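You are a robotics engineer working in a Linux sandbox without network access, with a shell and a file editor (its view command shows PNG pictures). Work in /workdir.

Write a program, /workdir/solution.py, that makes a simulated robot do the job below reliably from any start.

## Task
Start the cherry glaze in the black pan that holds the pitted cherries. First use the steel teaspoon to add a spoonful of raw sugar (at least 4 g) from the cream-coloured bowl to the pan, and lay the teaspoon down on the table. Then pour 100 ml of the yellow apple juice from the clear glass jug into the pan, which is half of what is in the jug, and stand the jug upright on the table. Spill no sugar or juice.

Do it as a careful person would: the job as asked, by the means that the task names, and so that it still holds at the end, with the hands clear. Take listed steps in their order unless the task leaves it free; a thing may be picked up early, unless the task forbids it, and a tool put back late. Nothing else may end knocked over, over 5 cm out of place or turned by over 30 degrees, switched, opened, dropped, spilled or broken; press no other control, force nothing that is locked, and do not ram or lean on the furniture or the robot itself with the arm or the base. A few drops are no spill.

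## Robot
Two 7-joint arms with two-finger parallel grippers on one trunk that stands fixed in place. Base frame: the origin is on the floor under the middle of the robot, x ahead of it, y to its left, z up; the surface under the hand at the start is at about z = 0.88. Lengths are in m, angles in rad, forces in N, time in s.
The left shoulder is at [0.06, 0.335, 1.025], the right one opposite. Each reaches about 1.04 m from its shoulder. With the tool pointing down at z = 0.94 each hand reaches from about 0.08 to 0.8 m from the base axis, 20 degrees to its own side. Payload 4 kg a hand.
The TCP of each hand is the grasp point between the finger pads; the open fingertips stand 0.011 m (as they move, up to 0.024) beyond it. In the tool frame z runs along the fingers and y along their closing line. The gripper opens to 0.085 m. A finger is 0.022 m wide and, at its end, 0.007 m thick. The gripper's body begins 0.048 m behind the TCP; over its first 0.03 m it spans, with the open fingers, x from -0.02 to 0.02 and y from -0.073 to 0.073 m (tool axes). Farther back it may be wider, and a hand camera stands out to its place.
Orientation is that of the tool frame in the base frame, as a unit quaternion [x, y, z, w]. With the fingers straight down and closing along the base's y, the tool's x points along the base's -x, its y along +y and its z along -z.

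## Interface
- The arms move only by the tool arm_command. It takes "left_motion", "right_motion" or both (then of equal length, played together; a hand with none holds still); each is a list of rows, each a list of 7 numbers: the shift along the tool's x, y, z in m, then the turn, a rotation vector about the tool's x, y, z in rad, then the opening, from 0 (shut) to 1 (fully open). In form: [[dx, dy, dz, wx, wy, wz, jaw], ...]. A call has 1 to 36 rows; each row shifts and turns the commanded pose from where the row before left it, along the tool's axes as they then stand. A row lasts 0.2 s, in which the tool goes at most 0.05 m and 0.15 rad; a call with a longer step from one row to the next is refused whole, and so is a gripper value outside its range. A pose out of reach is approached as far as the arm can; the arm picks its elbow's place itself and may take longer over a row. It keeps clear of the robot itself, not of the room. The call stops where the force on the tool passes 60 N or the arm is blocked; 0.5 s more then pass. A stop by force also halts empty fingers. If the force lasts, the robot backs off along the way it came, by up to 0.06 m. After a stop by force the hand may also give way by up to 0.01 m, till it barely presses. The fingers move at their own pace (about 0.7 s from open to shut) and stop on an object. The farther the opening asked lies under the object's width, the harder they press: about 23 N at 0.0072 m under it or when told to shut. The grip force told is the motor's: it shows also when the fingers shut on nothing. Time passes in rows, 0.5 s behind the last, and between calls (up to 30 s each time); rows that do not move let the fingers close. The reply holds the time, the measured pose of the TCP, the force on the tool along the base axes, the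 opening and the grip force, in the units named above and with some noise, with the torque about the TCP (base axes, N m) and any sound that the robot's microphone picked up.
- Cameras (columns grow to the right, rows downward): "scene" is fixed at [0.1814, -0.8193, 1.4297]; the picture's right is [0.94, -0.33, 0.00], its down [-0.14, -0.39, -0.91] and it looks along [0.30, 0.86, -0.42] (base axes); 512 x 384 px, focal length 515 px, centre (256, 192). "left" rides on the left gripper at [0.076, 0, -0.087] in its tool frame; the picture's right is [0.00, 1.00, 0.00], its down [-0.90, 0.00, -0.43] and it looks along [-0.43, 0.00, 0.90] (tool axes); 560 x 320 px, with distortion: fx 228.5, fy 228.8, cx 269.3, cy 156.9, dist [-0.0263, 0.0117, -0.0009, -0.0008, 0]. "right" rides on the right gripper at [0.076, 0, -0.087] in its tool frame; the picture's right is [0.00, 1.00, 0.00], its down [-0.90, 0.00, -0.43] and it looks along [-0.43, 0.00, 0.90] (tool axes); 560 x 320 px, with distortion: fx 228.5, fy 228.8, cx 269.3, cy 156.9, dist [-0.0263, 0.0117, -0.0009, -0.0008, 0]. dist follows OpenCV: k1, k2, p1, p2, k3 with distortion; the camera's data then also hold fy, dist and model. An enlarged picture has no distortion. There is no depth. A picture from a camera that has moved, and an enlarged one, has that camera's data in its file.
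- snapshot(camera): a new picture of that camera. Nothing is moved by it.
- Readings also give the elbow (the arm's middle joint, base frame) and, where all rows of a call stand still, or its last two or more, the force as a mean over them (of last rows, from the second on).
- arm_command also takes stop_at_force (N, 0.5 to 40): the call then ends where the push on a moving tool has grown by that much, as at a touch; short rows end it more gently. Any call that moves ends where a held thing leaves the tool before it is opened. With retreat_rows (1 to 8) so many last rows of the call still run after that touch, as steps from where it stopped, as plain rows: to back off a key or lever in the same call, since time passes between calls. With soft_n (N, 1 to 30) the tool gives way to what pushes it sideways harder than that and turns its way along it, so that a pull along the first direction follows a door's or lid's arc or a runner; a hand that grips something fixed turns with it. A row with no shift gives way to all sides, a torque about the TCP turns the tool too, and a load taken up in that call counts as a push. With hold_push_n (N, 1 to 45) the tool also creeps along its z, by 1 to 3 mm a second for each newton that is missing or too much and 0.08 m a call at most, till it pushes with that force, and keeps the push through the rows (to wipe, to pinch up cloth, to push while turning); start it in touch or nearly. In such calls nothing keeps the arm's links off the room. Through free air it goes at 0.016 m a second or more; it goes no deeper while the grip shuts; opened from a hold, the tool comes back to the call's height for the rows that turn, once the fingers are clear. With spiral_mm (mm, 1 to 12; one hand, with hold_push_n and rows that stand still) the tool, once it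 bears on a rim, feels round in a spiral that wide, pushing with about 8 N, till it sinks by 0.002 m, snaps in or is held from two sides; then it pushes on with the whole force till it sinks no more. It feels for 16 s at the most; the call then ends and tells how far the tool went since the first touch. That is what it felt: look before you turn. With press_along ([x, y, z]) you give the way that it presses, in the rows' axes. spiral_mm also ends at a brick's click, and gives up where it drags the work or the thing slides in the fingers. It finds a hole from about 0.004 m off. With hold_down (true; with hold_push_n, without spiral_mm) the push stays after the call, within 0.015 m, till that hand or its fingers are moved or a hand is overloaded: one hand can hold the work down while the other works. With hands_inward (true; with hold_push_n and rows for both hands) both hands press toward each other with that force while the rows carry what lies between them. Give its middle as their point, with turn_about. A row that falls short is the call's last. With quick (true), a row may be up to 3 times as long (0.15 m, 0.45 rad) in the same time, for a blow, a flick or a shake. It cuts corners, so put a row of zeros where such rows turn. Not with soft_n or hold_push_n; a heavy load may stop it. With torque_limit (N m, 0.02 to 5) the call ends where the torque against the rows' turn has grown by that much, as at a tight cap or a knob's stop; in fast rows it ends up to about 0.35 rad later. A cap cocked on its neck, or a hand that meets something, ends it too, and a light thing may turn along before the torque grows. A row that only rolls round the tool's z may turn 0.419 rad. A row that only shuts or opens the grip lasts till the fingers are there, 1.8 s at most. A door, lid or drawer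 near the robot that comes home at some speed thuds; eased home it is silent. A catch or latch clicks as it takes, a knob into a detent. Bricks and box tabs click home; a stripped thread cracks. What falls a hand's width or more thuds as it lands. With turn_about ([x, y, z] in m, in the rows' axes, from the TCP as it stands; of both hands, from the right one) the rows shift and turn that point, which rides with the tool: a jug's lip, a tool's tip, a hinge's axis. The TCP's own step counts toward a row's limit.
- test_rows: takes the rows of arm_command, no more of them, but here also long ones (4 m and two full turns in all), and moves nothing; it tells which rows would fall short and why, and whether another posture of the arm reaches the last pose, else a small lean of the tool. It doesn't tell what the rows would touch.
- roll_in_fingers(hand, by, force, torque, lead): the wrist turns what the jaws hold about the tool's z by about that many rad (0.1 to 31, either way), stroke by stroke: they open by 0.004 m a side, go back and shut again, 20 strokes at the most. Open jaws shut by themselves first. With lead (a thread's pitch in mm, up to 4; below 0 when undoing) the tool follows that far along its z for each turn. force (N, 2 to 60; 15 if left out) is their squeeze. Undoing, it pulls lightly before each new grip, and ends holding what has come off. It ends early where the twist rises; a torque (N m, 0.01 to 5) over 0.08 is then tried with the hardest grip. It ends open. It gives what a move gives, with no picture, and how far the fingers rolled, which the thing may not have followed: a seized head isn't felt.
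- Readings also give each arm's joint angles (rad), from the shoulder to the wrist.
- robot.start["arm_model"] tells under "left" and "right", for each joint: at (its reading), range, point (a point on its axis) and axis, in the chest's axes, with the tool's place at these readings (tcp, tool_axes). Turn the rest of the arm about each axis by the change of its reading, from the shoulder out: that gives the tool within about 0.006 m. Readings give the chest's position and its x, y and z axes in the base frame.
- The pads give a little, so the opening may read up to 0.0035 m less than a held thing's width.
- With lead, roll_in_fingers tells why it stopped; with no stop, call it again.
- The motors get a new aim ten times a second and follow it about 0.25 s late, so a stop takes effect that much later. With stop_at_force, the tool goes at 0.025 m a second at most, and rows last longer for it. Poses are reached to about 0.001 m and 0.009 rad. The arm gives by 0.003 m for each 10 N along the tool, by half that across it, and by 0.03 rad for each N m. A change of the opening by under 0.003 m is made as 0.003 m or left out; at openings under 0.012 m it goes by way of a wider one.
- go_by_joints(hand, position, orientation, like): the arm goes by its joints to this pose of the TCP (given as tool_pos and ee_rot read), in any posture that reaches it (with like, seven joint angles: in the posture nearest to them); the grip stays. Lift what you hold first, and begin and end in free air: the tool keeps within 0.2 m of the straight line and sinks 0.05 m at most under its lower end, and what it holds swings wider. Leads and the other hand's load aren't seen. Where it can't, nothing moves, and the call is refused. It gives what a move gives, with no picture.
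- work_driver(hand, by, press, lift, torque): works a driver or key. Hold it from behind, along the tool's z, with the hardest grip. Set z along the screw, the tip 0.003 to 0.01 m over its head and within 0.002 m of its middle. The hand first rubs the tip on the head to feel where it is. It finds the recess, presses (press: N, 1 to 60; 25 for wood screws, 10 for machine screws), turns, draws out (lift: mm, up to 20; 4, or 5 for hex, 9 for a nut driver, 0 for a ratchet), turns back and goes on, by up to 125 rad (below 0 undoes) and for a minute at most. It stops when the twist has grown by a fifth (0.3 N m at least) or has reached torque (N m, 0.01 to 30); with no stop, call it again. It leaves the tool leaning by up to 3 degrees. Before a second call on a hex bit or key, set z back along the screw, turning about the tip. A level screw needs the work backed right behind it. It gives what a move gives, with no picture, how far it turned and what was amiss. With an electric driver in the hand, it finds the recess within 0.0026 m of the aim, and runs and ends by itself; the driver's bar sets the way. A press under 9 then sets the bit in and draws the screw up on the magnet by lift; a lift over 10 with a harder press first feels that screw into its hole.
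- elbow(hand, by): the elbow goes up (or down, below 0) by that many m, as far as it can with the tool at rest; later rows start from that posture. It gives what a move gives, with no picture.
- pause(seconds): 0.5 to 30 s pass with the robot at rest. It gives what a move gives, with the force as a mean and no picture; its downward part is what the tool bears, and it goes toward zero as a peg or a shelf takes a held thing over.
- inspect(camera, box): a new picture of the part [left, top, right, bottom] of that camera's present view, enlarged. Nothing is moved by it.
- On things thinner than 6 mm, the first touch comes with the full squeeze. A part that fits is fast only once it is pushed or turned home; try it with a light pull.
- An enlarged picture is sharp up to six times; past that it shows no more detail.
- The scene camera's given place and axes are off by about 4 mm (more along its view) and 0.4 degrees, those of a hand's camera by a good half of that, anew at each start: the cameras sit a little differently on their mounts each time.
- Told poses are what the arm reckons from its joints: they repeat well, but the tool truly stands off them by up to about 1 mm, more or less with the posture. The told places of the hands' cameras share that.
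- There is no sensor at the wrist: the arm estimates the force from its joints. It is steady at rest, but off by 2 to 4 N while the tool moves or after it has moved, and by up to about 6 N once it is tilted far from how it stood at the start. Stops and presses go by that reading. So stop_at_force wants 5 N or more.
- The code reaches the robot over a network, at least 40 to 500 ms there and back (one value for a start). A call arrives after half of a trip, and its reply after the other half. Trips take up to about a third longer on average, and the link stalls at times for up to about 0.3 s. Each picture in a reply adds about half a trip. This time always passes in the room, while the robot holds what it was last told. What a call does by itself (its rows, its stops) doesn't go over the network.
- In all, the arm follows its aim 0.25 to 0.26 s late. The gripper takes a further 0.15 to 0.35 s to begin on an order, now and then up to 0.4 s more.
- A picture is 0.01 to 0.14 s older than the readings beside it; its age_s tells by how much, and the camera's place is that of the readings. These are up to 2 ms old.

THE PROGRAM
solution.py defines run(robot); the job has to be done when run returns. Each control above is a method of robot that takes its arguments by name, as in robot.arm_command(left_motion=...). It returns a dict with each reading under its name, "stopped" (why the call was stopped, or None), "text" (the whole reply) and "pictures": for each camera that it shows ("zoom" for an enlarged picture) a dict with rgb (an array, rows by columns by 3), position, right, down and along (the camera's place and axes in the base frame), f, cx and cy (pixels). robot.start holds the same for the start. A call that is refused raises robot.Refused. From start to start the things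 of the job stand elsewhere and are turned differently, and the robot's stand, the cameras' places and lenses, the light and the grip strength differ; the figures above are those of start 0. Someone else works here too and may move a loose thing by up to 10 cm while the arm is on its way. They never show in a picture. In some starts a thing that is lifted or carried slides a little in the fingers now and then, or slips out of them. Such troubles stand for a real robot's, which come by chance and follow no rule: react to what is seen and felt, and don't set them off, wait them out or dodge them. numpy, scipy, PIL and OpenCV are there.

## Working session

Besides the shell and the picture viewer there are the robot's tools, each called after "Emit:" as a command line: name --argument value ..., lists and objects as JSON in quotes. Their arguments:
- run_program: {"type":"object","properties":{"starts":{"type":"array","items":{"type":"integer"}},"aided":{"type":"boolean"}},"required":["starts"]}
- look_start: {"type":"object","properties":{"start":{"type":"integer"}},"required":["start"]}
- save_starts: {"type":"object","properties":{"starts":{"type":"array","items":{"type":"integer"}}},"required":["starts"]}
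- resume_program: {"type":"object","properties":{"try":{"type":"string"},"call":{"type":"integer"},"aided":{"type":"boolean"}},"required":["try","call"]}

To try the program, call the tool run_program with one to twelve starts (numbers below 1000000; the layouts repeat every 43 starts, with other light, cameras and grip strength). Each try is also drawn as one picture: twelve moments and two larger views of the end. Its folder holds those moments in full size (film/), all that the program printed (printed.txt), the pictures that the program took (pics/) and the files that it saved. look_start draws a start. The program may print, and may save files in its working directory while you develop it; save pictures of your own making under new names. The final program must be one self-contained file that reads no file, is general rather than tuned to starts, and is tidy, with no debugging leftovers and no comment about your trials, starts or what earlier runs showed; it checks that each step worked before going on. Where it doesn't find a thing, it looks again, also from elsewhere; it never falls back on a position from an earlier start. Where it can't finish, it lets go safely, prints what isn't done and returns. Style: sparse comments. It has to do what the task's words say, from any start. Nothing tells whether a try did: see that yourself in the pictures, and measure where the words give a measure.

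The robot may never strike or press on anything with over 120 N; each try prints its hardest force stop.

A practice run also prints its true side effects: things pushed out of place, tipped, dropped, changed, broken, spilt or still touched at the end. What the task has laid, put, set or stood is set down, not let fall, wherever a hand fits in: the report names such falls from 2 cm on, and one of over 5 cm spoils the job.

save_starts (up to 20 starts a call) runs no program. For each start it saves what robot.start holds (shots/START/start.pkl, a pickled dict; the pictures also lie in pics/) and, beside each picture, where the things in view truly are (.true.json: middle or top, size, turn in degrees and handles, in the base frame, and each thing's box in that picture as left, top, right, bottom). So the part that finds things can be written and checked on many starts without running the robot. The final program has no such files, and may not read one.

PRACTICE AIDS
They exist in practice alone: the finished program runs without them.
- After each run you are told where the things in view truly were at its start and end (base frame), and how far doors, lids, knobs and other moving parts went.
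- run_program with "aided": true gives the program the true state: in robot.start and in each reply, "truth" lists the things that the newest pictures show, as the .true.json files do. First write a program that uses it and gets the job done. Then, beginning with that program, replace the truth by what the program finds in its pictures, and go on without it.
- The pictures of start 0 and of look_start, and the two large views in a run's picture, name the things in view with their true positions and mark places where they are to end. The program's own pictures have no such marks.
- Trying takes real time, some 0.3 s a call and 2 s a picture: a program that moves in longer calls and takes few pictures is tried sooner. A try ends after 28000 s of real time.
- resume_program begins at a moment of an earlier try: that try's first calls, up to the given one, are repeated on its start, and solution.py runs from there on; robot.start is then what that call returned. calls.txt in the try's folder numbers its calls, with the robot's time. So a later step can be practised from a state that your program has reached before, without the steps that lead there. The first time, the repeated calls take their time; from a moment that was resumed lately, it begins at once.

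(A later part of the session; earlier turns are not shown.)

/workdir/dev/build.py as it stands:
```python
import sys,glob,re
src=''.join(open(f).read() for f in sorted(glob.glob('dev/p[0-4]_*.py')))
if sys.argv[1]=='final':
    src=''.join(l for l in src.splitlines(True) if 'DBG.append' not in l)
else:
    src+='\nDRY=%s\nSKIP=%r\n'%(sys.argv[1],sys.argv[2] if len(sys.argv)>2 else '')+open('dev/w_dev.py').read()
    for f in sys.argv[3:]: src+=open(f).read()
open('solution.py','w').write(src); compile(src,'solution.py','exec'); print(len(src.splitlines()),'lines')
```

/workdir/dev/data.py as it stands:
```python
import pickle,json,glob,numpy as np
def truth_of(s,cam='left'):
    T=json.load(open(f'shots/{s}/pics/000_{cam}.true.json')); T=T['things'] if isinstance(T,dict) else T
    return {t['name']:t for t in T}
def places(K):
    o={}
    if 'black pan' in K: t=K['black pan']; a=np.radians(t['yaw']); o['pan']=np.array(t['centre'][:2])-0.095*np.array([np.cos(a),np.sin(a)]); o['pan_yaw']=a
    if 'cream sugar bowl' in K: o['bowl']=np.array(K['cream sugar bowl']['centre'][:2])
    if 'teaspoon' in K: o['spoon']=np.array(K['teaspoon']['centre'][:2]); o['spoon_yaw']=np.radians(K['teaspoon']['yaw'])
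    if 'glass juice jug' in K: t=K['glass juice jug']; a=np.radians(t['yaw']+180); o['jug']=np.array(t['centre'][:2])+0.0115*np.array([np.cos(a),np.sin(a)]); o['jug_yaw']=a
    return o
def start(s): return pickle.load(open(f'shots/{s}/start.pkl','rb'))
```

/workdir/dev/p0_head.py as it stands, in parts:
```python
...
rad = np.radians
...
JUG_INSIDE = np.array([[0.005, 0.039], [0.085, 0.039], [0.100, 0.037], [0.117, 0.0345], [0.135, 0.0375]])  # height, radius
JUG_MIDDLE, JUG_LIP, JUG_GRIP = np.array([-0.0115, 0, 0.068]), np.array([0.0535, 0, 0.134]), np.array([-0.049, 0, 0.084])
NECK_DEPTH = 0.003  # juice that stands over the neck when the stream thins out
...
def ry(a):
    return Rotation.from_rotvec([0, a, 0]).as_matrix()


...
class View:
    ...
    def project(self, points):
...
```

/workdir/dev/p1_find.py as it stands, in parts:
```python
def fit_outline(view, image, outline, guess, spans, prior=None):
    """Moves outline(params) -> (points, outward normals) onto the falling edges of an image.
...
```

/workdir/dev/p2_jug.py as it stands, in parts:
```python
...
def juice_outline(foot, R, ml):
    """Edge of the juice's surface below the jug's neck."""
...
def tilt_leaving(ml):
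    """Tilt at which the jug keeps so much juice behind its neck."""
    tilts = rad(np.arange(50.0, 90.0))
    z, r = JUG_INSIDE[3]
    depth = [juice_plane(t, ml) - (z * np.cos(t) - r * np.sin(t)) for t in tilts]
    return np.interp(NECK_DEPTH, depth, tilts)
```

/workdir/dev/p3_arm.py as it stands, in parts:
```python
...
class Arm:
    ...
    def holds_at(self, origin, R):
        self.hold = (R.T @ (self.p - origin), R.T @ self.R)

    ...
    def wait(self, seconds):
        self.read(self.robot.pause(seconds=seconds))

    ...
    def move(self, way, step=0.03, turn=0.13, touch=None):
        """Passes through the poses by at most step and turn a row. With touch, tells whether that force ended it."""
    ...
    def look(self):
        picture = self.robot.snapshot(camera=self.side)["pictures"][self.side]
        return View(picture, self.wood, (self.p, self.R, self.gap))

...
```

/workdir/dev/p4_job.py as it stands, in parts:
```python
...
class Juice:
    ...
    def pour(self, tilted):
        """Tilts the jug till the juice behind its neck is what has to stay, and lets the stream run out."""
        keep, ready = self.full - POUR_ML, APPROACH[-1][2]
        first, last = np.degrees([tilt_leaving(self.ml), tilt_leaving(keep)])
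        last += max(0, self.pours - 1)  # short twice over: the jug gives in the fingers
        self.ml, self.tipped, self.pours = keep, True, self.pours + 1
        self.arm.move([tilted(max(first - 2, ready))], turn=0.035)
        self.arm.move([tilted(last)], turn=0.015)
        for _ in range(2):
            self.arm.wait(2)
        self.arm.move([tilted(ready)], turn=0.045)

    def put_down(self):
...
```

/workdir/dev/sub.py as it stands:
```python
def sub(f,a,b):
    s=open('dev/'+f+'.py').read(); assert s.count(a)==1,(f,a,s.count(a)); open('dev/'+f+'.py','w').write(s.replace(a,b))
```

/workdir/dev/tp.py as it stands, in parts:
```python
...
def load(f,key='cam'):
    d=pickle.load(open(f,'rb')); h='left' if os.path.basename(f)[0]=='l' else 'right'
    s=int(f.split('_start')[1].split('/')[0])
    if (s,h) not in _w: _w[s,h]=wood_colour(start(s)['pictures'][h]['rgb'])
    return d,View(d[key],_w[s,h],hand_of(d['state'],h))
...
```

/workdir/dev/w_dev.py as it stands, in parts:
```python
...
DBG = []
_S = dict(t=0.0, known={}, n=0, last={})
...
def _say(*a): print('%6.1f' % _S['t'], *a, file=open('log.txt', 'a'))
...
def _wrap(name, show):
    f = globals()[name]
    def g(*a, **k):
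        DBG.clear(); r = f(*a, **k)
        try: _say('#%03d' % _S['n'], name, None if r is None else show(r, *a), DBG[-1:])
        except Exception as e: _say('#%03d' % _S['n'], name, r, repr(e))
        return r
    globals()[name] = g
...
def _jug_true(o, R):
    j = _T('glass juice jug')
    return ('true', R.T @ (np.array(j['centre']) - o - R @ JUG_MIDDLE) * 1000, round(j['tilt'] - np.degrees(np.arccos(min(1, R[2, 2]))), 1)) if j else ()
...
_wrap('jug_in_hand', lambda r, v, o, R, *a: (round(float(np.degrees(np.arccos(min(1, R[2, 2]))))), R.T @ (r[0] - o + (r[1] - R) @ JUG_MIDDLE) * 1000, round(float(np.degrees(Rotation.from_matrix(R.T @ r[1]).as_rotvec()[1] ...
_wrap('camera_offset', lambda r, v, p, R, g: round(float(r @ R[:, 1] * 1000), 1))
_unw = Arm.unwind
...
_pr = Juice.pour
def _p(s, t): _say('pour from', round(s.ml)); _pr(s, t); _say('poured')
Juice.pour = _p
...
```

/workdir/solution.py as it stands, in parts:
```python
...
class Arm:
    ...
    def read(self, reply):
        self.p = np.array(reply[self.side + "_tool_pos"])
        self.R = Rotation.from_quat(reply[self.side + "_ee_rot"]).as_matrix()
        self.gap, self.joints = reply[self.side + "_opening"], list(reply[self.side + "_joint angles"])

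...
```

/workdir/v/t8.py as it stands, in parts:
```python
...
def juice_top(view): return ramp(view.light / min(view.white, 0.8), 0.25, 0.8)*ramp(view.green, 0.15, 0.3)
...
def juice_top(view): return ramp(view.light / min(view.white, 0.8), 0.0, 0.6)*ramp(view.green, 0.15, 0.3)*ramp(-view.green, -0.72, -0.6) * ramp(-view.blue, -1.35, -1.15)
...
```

View /workdir/v/b.png

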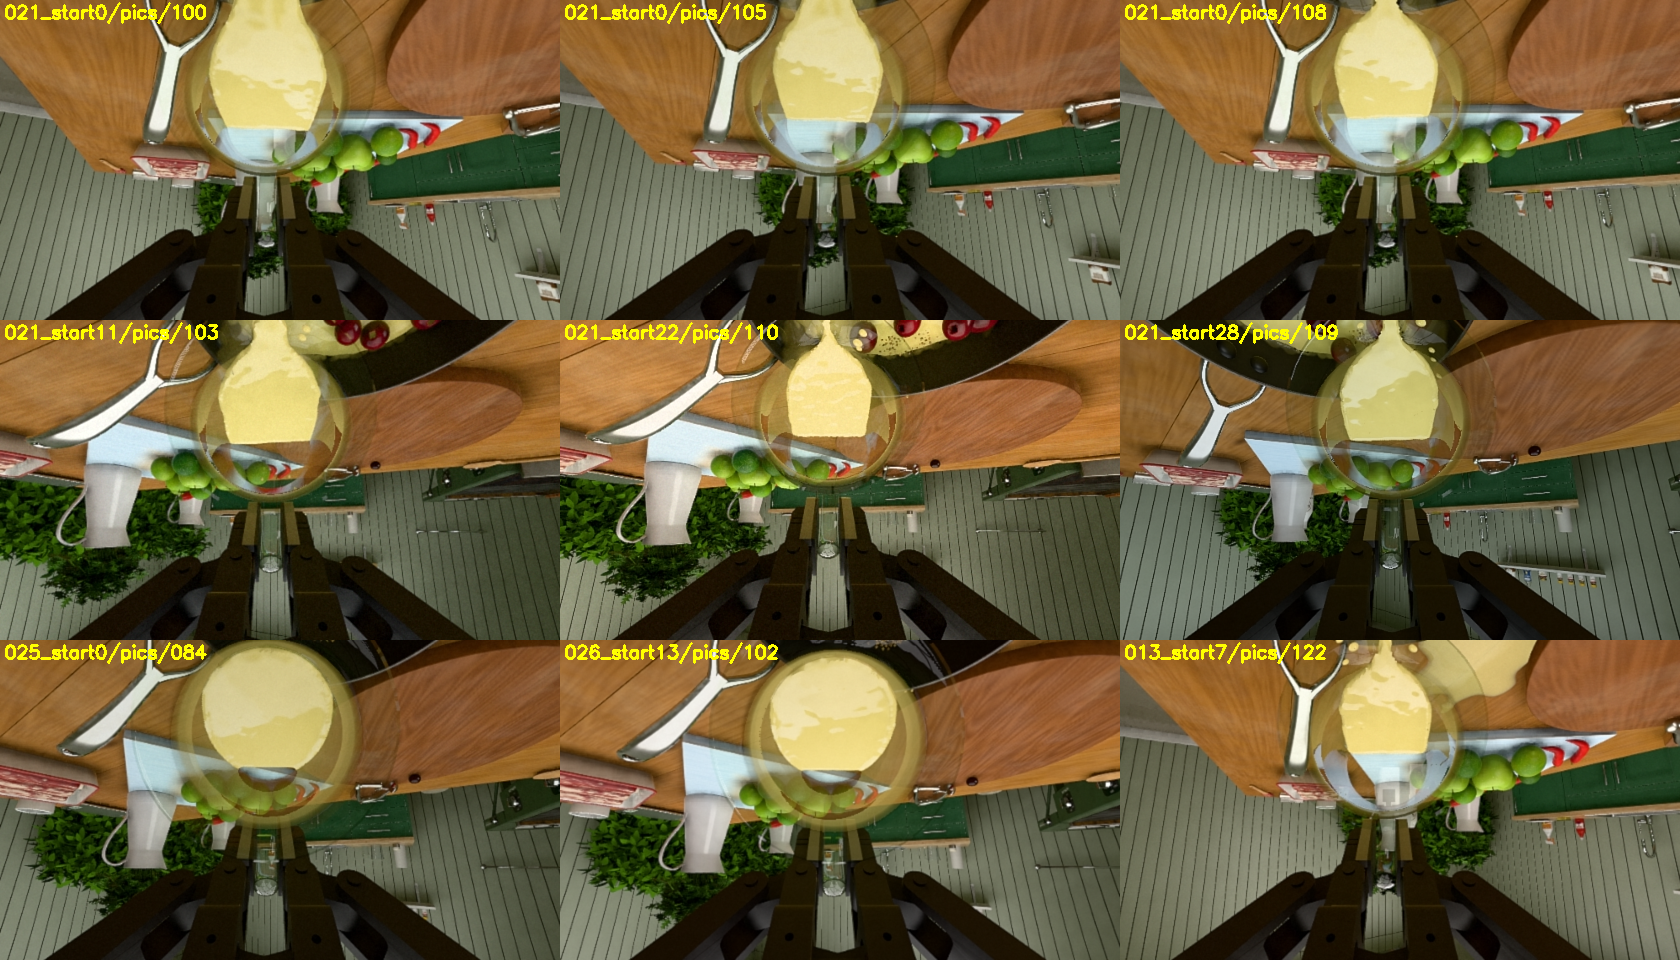

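```bash
cd /workdir && cat > v/t19.py <<'E'
exec(open('dev/tp.py').read())
d=pickle.load(open('runs/021_start0/r_pour.pkl','rb')); print(d.keys()); print(d['known']['glass juice jug']); print(d.get('jug')); print(d['state'].keys())
for ml in (200,150,130,110,100,90,80): print(ml,np.degrees(tilt_leaving(ml)).round(1))
for f in sorted(glob.glob('runs/021_start*/r_pour.pkl')):
    d=pickle.load(open(f,'rb')); j=d['known']['glass juice jug']; print(f,j['tilt'],j['yaw'],j['centre'], np.degrees(np.arccos(d['jug'][1][2,2])) if 'jug' in d else None)
E
python3 v/t19.py; sed -n 150,215p runs/021_start0/solution.py; cat dev/p2_jug.py | sed -n 22,90p
```

```text
dict_keys(['cam', 'known', 'truth', 'seen', 'state', 'jug', 'zoom', 'ztruth'])
{'name': 'glass juice jug', 'centre': [0.539, -0.154, 1.011], 'size': [0.13, 0.084, 0.136], 'yaw': -61.0, 'tilt': 77, 'foot_top_z': [0.932, 1.089], 'handles': [[0.536, -0.148, 1.073]]}
(array([ 0.6, -0.2,  1. ]), array([[-0.1, -0.9, -0.5],
       [ 0.2, -0.5,  0.8],
       [-1. , -0. ,  0.2]]))
dict_keys(['time_s', 'left_tool_pos', 'left_ee_rot', 'left_ft_force', 'left_mean force', 'left_moment', 'left_opening', 'left_gripper_force', 'left_joint angles', 'left_elbow', 'right_tool_pos', 'right_ee_rot', 'right_ft_force', 'right_mean force', 'right_moment', 'right_opening', 'right_gripper_force', 'right_joint angles', 'right_elbow'])
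200 67.4
150 72.7
130 75.0
110 77.4
100 78.6
90 79.9
80 81.2
runs/021_start0/r_pour.pkl 77 -61.0 [0.539, -0.154, 1.011] 77.24568579679726
runs/021_start11/r_pour.pkl 78 -20.0 [0.555, -0.062, 1.011] 77.80948821192487
runs/021_start12/r_pour.pkl 77 -19.0 [0.554, -0.063, 1.012] 77.60110075603664
runs/021_start13/r_pour.pkl 78 -41.0 [0.596, 0.009, 1.011] 77.52566729455253
runs/021_start19/r_pour.pkl 78 -60.0 [0.591, -0.154, 1.012] 77.47479375722705
runs/021_start22/r_pour.pkl 82 -20.0 [0.511, -0.065, 1.009] 77.54819006880894
runs/021_start24/r_pour.pkl 77 -58.0 [0.64, -0.105, 1.011] 77.36160235669765
runs/021_start27/r_pour.pkl 0 -87.0 [0.679, -0.337, 0.948] 77.43615023703943
runs/021_start28/r_pour.pkl 78 -40.0 [0.645, 0.01, 1.011] 77.65719614526914
runs/021_start3/r_pour.pkl 77 -34.0 [0.594, -0.095, 1.012] 77.49711340495669
runs/021_start36/r_pour.pkl 0 -72.0 [0.579, -0.277, 0.948] 77.41143531752385
runs/021_start41/r_pour.pkl 70 -25.0 [0.51, -0.017, 1.002] 77.47665513451753
    def bylip(l,psi,th):
        R=rz(D(psi))@ry(D(th)); return tool(np.array(l)-R@LIP,R)
    def jug():
        j=known['glass juice jug']; RJ=rz(D(j['yaw']+180)); return np.array([*j['centre'][:2],Z0])+RJ@[0.014,0,0],RJ
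    b.go(h,[0.48,-0.34,1.16],rz(D(-60))@ry(D(5))@DOWN); look('r_survey',h,jug()[0]+[0,0,0.06],0.12)
    for k in range(4):
        J,RJ=jug(); pg,Rg=tool(J,RJ)
        b.go(h,pg-Rg[:,2]*0.12,Rg,jaw=0.8,step=0.03,turn=0.08); look('r_jug_hi%d'%k,h,J+[0,0,0.1],0.1)
        if np.linalg.norm(jug()[0]-J)>0.003: print('JUG MOVED at hi',jug()[0]-J); continue
        b.go(h,pg-Rg[:,2]*0.06,Rg,jaw=0.6,turn=0.08); look('r_jug_lo%d'%k,h)
        if np.linalg.norm(jug()[0]-J)>0.003: print('JUG MOVED at lo',jug()[0]-J); b.go(h,pg-Rg[:,2]*0.12,Rg); continue
        break
    b.go(h,pg,Rg,step=0.01)
    b.jaw[h]=0; rep=b.play(h,[[0,0,0,0,0,0,0]]*3); say('closed',rep[h+'_opening'],rep[h+'_gripper_force'])
    def obs(n,side=True):
        p,R=b.pose(h); Rj=R@Rjt.T; o=p-Rj@pjt
        if side: look('l_'+n,'left',o+Rj@[0,0,0.05],0.09,jug=(o,Rj))
        look('r_'+n,h,o+Rj@[0,0,0.04],0.065,jug=(o,Rj)); j=known['glass juice jug']
        e=(Rj.T@(np.array(j['centre'])-o-Rj@[-0.014,0,0.068])*1000).round(1)
        (print if np.abs(e).max()>3.5 else say)(n,'t',b.last['time_s'],'jug off',e,'tilt',j['tilt'],round(np.degrees(np.arccos(min(1,Rj[2,2]))),1),'yaw',j['yaw'],b.last['right_opening'])
    def short(rows,n=9):
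        for i in range(0,len(rows),n):
            try: b.play(h,rows[i:i+n])
            except robot.Refused as e: print('REFUSED',e); b.take(robot.pause(seconds=0.5))
    def wait(t):
        for _ in range(int(t/2)):
            try: b.take(robot.pause(seconds=2))
            except robot.Refused as e: print('REFUSED',e)
    def panview(n):
        d=look(n,'left',P+[0.01,0,0.02],0.16); say(n,b.last['time_s'],pol(d.get('ztruth')))
    obs('gripped',False)
    b.go(h,*tool(J+[0,0,0.05],RJ),step=0.008); robot.pause(seconds=1); obs('lev0')
    def at(f,th,z):
        l=P+[0,0,z]; l[:2]+=(1-f)*np.array([0.09,-0.15])+f*np.array(off); return bylip(l,100+(psi-100)*f,th)
    b.play(h,b.rows(h,[at(0,0,0.195),at(0.35,20,0.19),at(0.7,40,0.16)],step=0.012,turn=0.06)); obs('t40',False); look('l_t40','left',P+[0,0,0.04],0.16)
    if np.linalg.norm(panc()-P)>0.003: print('PAN MOVED',panc()-P); P=panc()
    b.play(h,b.rows(h,[at(1,55,0.132),at(1,62,0.115)],step=0.008,turn=0.05)); b.go(h,*at(1,62,0.115)); obs('t62',False)
    if not DRY:
        last=77.5
        short(b.rows(h,[at(1,66,0.108)],turn=0.025)+[],9)
        short(b.rows(h,[at(1,74,0.092)],turn=rate)); obs('p74',False); look('l_p74','left',P+[0,0,0.06],0.14)
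        short(b.rows(h,[at(1,last,0.083)],turn=rate)); obs('p78',False); wait(2); obs('pour',False); look('l_pour','left',P+[0,0,0.06],0.14)
        short(b.rows(h,[at(1,66,0.108),at(1,55,0.132)],step=0.012,turn=0.06))
    short(b.rows(h,[at(0.7,40,0.16),at(0.35,20,0.19),at(0,0,0.195),tool(J+[0,0,0.05],RJ)],step=0.025,turn=0.1)); wait(2); obs('lev1'); panview('l_pan1')
    b.go(h,*tool(J+[0,0,0.004],RJ),step=0.012)
    b.take(robot.arm_command(right_motion=b.rows(h,[tool(J+[0,0,-0.006],RJ)],step=0.0012),stop_at_force=6)); say('set',b.pose(h)[0]-pg)
    b.jaw[h]=0.6; b.play(h,[[0,0,0,0,0,0,0.6]]*2)
    rl=b.rows('left',[(P+[0.075,0.05,0.17],DOWN)],step=0.05); rr=b.rows(h,[(pg-Rg[:,2]*0.12,Rg)],step=0.03)
    b.play(h,rr); look('r_end',h,J+[0,0,0.1],0.1); b.play('left',rl); d=look('l_end','left',P+[0.03,0,0.01],0.12); print(key,VAR[key],b.last['time_s'],pol(d.get('ztruth')))

DRY=False
KEYS={0: [0.181, -0.819, 1.43], 22: [1.081, 0.45, 1.438], 41: [1.239, 0.137, 1.33], 19: [1.186, -0.376, 1.379], 12: [0.054, 0.787, 1.347], 3: [0.578, 0.829, 1.437], 28: [1.215, -0.343, 1.444], 36: [1.254, 0.073, 1.304], 11: [1.284, 0.004, 1.382], 13: [1.204, -0.298, 1.305], 27: [1.16, 0.457, 1.42], 24: [1.14, 0.457, 1.383]}
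VAR={0: ('B', (0.02, -0.035), 120, 0.01), 22: ('B', (-0.05, -0.035), 160, 0.01), 41: ('B', (-0.05, 0.0), 145, 0.03), 19: ('B', (0.02, -0.035), 120, 0.03), 12: ('B', (-0.05, -0.035), 160, 0.03), 3: ('B', (-0.05, 0.0), 145, 0.01), 28: ('B', (0.005, 0.06), 140, 0.03), 36: ('N', (-0.05, -0.035), 160, 0.01), 11: ('N', (-0.05, -0.035), 160, 0.03), 13: ('N', (0.005, 0.06), 140, 0.03), 27: ('N', (-0.05, 0.0), 145, 0.03), 24: ('N', (0.02, -0.035), 120, 0.03)}
def juice_level(view, foot, ml):
    """Foot of the standing jug and the height of its juice, from the size of the surface seen from above; or None."""
    normals = heading(np.linspace(0, 2 * np.pi, 120, endpoint=False))
    guess = on_table(foot, JUG_INSIDE[0, 0] + ml / ML_PER_M)
    top, share = fit_outline(view, juice_top(view), lambda q: (q + JUG_INSIDE[0, 1] * normals, normals), guess,
                             (0.014, 0.006, 0.003))
    return (on_table(top), top[2] - TABLE) if share > 0.7 else None


def juice_plane(tilt, ml):
    """Height of the juice's surface over the middle of the foot of a tilted jug."""
    z = np.linspace(JUG_INSIDE[0, 0], JUG_H, 131)
    r = np.interp(z, *JUG_INSIDE.T)
    heights = np.linspace(-0.04, 0.12, 81)
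    x = np.clip((z * np.cos(tilt) - heights[:, None]) / max(np.sin(tilt), 0.05), -r, r)
    wet = r * r * np.arccos(x / r) - x * np.sqrt(r * r - x * x)
    return np.interp(ml, 1e6 * (wet[:, 1:] + wet[:, :-1]).sum(1) * (z[1] - z[0]) / 2, heights)


def juice_outline(foot, R, ml):
    """Edge of the juice's surface below the jug's neck."""
    up, (floor, radius), neck = R[2], JUG_INSIDE[0], 0.112
    tilt = np.arccos(min(up[2], 1.0))
    height, sin, cos = juice_plane(tilt, ml), max(np.sin(tilt), 0.01), np.cos(tilt)
    back = max((height * sin - radius) / cos, (floor - height * cos) / sin)
    front = min((height * sin + radius) / cos, (neck - height * cos) / sin)
    ahead = np.cross([0, 1, 0], up)
    middle = height * up + ahead * (back + front) / 2
    turn = np.linspace(0, 2 * np.pi, 90, endpoint=False)[:, None]
    rays = np.cos(turn) * ahead * (front - back) / 2 + np.sin(turn) * np.cross(up, ahead) * radius
    reach = np.linspace(0, 1.6, 49)
    x, y, z = np.moveaxis(middle + reach[:, None] * rays[:, None], -1, 0)
    out = np.max([np.hypot(x, y) - np.interp(z, *JUG_INSIDE.T), floor - z, z - neck], 0)
    k, i = np.arange(len(rays)), np.maximum((out > 0).argmax(1), 1)
    reach = reach[i] - reach[1] * out[k, i] / (out[k, i] - out[k, i - 1])
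    points = foot + (middle + reach[:, None] * rays) @ R.T
    normals = np.cross(np.roll(points, -1, 0) - np.roll(points, 1, 0), UP)
    return points, normals / np.linalg.norm(normals, axis=1, keepdims=True)


def jug_in_hand(view, foot, R, ml, doubt=0.001):
    """Pose of the held jug from the edge of the juice, which serves as a spirit level when it is tilted; or None."""
    def pose(q):
        Q = R @ ry(q[3])
        return foot + R @ (JUG_MIDDLE + q[:3]) - Q @ JUG_MIDDLE, Q

    tilt = np.degrees(np.arccos(min(R[2, 2], 1.0)))
    free = np.interp(tilt, [10, 30, 45], [0.002, 0.03, 0.15])
    q, share = fit_outline(view, juice_top(view), lambda q: juice_outline(*pose(q), ml + 1000 * q[4]), np.zeros(5),
                           (0.014, 0.006, 0.003), lambda q: q / [0.03, 0.03, 0.03, free, doubt / 1000])
    q[3] += rad(np.interp(tilt, [30, 48], [0, 0.65]))  # the jug's shoulder hides a little of the far edge
    DBG.append((round(float(share), 2), round(1000 * q[4], 1)))
    return pose(q) if share > 0.6 else None


def tilt_leaving(ml):
    """Tilt at which the jug keeps so much juice behind its neck."""
    tilts = rad(np.arange(50.0, 90.0))
    z, r = JUG_INSIDE[3]
    depth = [juice_plane(t, ml) - (z * np.cos(t) - r * np.sin(t)) for t in tilts]
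    return np.interp(NECK_DEPTH, depth, tilts)
```

```bash
cd /workdir && cat > v/t20.py <<'E'
exec(open('dev/tp.py').read())
def neck_plane(tilt,depth=NECK_DEPTH):
    z,r=JUG_INSIDE[3]; return z*np.cos(tilt)-r*np.sin(tilt)+depth
_jp=juice_plane
def outl(foot,R,depth):
    global juice_plane
    juice_plane=lambda t,ml: neck_plane(t,depth)
    try: return juice_outline(foot,R,0)
    finally: juice_plane=_jp
def fit(view,foot,R,spans,free_depth=1e-5,starts=(0,)):
    def pose(q):
        Q=R@ry(q[3]); return foot+R@(JUG_GRIP+q[:3])-Q@JUG_GRIP,Q
    best=None
    for s in starts:
        q,share=fit_outline(view,juice_top(view),lambda q:outl(*pose(q),NECK_DEPTH+q[4]),[0,0,0,rad(s),0],spans,lambda q:q/[0.03,0.03,0.03,0.3,free_depth])
        if best is None or share>best[1]: best=(q,share)
    return pose(best[0]),best[0],best[1]
if __name__=='__main__':
  T=[]
  for f in sorted(glob.glob('runs/021_start*/r_pour.pkl')):
    d,v=load(f); j=d['known']['glass juice jug']; o,R=d['jug']
    if j['tilt']<10: continue
    t0=np.degrees(np.arccos(R[2,2])); s=f[5:16]+' true %d cmd %.1f'%(j['tilt'],t0)
    for spans,fd in (((0.014,0.006,0.003),1e-5),((0.03,0.015,0.008),1e-5),((0.03,0.015,0.008),0.003)):
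        t=time.process_time(); (p,Q),q,share=fit(v,o,R,spans,fd)
        s+=' | %.1f %s sh %.2f'%(t0+np.degrees(q[3]),(q[[0,1,2,4]]*1000).round(1),share)
        if fd<1e-4: keep=(p,Q)
    print(s,'e',Q.T@(np.array(j['centre'])-keep[0]-keep[1]@JUG_MIDDLE)*1000,'%.1fs'%(time.process_time()-t))
    im=cv2.resize(d['cam']['rgb'][:170,180:360,::-1],None,fx=2,fy=2,interpolation=cv2.INTER_CUBIC).copy()
    for u in v.project(outl(*keep,NECK_DEPTH)[0]): cv2.circle(im,(int((u[0]-180)*2),int(u[1]*2)),1,(0,0,255),-1)
    T.append(im)
  cv2.imwrite('v/b.png',np.vstack([np.hstack(T[i:i+5]) for i in (0,5)]))
E
python3 v/t20.py
```

```text
021_start0/ true 77 cmd 77.2 | 76.6 [ 1.5  1.4 -1.4 -0. ] sh 0.88 | 76.7 [ 1.5  1.3 -1.  -0. ] sh 0.88 | 76.7 [-0.9  1.4  4.3 -1.8] sh 0.90 e [-3.6 -1.5  0.1] 0.4s
021_start11 true 78 cmd 77.8 | 78.3 [-4.8 -0.7 -0.1  0. ] sh 0.89 | 78.4 [-5.1 -0.7  0.1 -0. ] sh 0.87 | 79.3 [-9.8 -0.9 12.7 -2.6] sh 0.89 e [ 3.9  0.4 -0.3] 0.3s
021_start12 true 77 cmd 77.6 | 77.0 [ 1.5  1.5 -1.3 -0. ] sh 0.88 | 77.1 [ 1.3  1.5 -1.  -0. ] sh 0.88 | 77.2 [-1.1  1.4  4.3 -1.5] sh 0.90 e [-3.2 -0.9  0.3] 0.6s
021_start13 true 78 cmd 77.5 | 75.9 [ 0.4 -2.9 -9.1  0. ] sh 0.90 | 75.9 [ 0.2 -2.9 -9.2 -0. ] sh 0.87 | 76.5 [-3.3 -3.  -0.8 -1.9] sh 0.89 e [-1.9  2.9  7.6] 0.5s
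021_start19 true 78 cmd 77.5 | 76.7 [ 1.7 -2.5 -7.2 -0. ] sh 0.89 | 77.1 [ 0.9 -2.5 -6.2 -0. ] sh 0.89 | 78.6 [-6.9 -2.4 13.5 -3.7] sh 0.92 e [-2.8  2.2  4.9] 0.5s
021_start22 true 82 cmd 77.5 | 81.3 [  2.2   0.6 -13.2  -0. ] sh 0.90 | 81.3 [  2.1   0.6 -13.1  -0. ] sh 0.89 | 81.5 [-0.5  0.6 -6.  -1.3] sh 0.92 e [-2.6 -0.2  7.3] 0.6s
021_start24 true 77 cmd 77.4 | 76.6 [-3.1  1.9 -6.6  0. ] sh 0.89 | 76.9 [-3.5  1.9 -5.9 -0. ] sh 0.88 | 76.8 [-5.1  1.8 -2.7 -1.1] sh 0.89 e [ 1.7 -1.4  3.3] 0.5s
021_start28 true 78 cmd 77.7 | 77.6 [-0.7 -0.2 -5.4  0. ] sh 0.88 | 77.9 [-1.1 -0.2 -4.3 -0. ] sh 0.88 | 78.9 [-6.4 -0.3  9.1 -2.7] sh 0.92 e [-0.2  0.6  4.6] 0.3s
021_start3/ true 77 cmd 77.5 | 77.4 [-0.5  0.9 -2.3 -0. ] sh 0.88 | 77.9 [-1.2  0.8 -1.1 -0. ] sh 0.89 | 77.8 [-1.2  0.8 -1.1 -0.1] sh 0.89 e [-0.5 -0.6  1.2] 0.6s
021_start41 true 70 cmd 77.5 | 66.1 [ 16.2   7.2 -54.6  -0. ] sh 0.39 | 62.2 [  9.5  11.  -50.8  -0. ] sh 0.60 | 62.0 [  9.4  11.  -50.5  -0.3] sh 0.59 e [-5.9 -2.3 15.5] 0.5s
```

View /workdir/v/b.png

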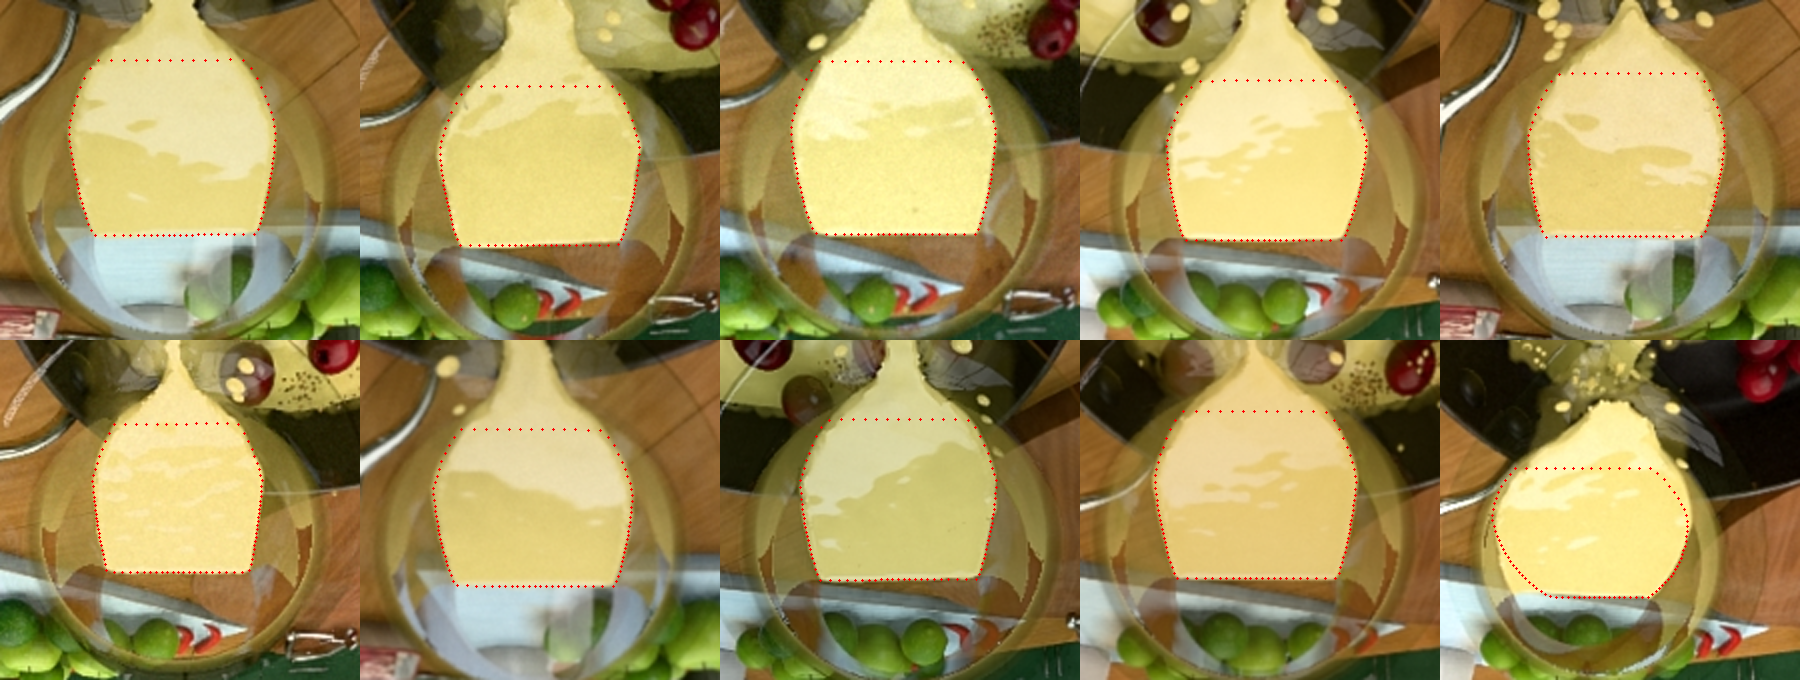

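```bash
cd /workdir && mkdir -p dev/v1 && cp dev/p[0-4]_*.py dev/v1/ && python3 - <<'E'
exec(open('dev/sub.py').read())
sub('p2_jug','''def juice_outline(foot, R, ml):
    """Edge of the juice's surface below the jug's neck."""
    up, (floor, radius), neck = R[2], JUG_INSIDE[0], 0.112
    tilt = np.arccos(min(up[2], 1.0))
    height, sin, cos = juice_plane(tilt, ml), max(np.sin(tilt), 0.01), np.cos(tilt)
''','''def neck_plane(tilt):
    """That height in a jug that has poured at this tilt."""
    z, r = JUG_INSIDE[3]
    return z * np.cos(tilt) - r * np.sin(tilt) + NECK_DEPTH


def tilt_of(R):
    return np.arccos(min(R[2, 2], 1.0))


def juice_outline(foot, R, ml=None):
    """Edge of the juice's surface below the jug's neck. Without ml, the jug holds all that it can at its tilt."""
    up, (floor, radius), neck, tilt = R[2], JUG_INSIDE[0], 0.112, tilt_of(R)
    height = neck_plane(tilt) if ml is None else juice_plane(tilt, ml)
    sin, cos = max(np.sin(tilt), 0.01), np.cos(tilt)
''')
sub('p2_jug','tilt = np.degrees(np.arccos(min(R[2, 2], 1.0)))','tilt = np.degrees(tilt_of(R))')
sub('p2_jug','''def tilt_leaving(ml):''','''def pouring_jug(view, foot, R):
    """Pose of the held jug whose stream has just run out, or None."""
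    def pose(q):
        Q = R @ ry(q[3])
        return foot + R @ (JUG_GRIP + q[:3]) - Q @ JUG_GRIP, Q

    q, share = fit_outline(view, juice_top(view), lambda q: juice_outline(*pose(q)), np.zeros(4),
                           (0.03, 0.03, 0.015, 0.008), lambda q: q / [0.03, 0.03, 0.03, 0.3])
    DBG.append((round(float(share), 2),))
    return pose(q) if share > 0.7 else None


def tilt_leaving(ml):''')
sub('p2_jug','''    z, r = JUG_INSIDE[3]
    depth = [juice_plane(t, ml) - (z * np.cos(t) - r * np.sin(t)) for t in tilts]
    return np.interp(NECK_DEPTH, depth, tilts)''','''    return np.interp(0, [juice_plane(t, ml) - neck_plane(t) for t in tilts], tilts)''')
sub('p4_job','''        last += max(0, self.pours - 1)  # short twice over: the jug gives in the fingers
''','')
sub('p4_job','''        self.arm.move([tilted(last)], turn=0.015)
        for _ in range(2):
            self.arm.wait(2)
        self.arm.move([tilted(ready)], turn=0.045)
''','''        for _ in range(3):
            self.arm.move([tilted(last)], turn=0.015)
            for _ in range(2):
                self.arm.wait(2)
            if not self.follow_sag():
                break
        self.arm.move([tilted(ready)], turn=0.045)

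    def follow_sag(self):
        """Tells whether the pouring jug has turned back in the fingers, and corrects the hold if so."""
        arm = self.arm
        foot, R = arm.pose()
        offset = R @ self.offset
        seen = pouring_jug(arm.look(), foot + offset, R)
        if seen is None or tilt_of(seen[1]) > tilt_of(R) - rad(1.5):
            return False
        arm.holds_at(seen[0] - offset, seen[1])
        return True
''')
s=open('dev/w_dev.py').read()
s=s.replace("_wrap('camera_offset'","_wrap('pouring_jug', lambda r, v, o, R, *a: (round(float(np.degrees(tilt_of(R))), 1), R.T @ (r[0] - o + (r[1] - R) @ JUG_MIDDLE) * 1000, round(float(np.degrees(tilt_of(r[1]) - tilt_of(R))), 1), _jug_true(*_S['arms']['right'].pose())))\n_wrap('camera_offset'")
s=s.replace("_pr(s, t); _say('poured')","_say('offset', s.offset * 1000); _pk.dump(s.offset, open('offset%d.pkl' % s.pours, 'wb')); _pr(s, t); _say('poured'); s.arm.wait(0.5); s.arm.look(); _say('#%03d' % _S['n'], 'after', _jug_true(*s.arm.pose()))")
open('dev/w_dev.py','w').write(s)
E
python3 dev/build.py 0 sugar
```

```text
1048 lines
```

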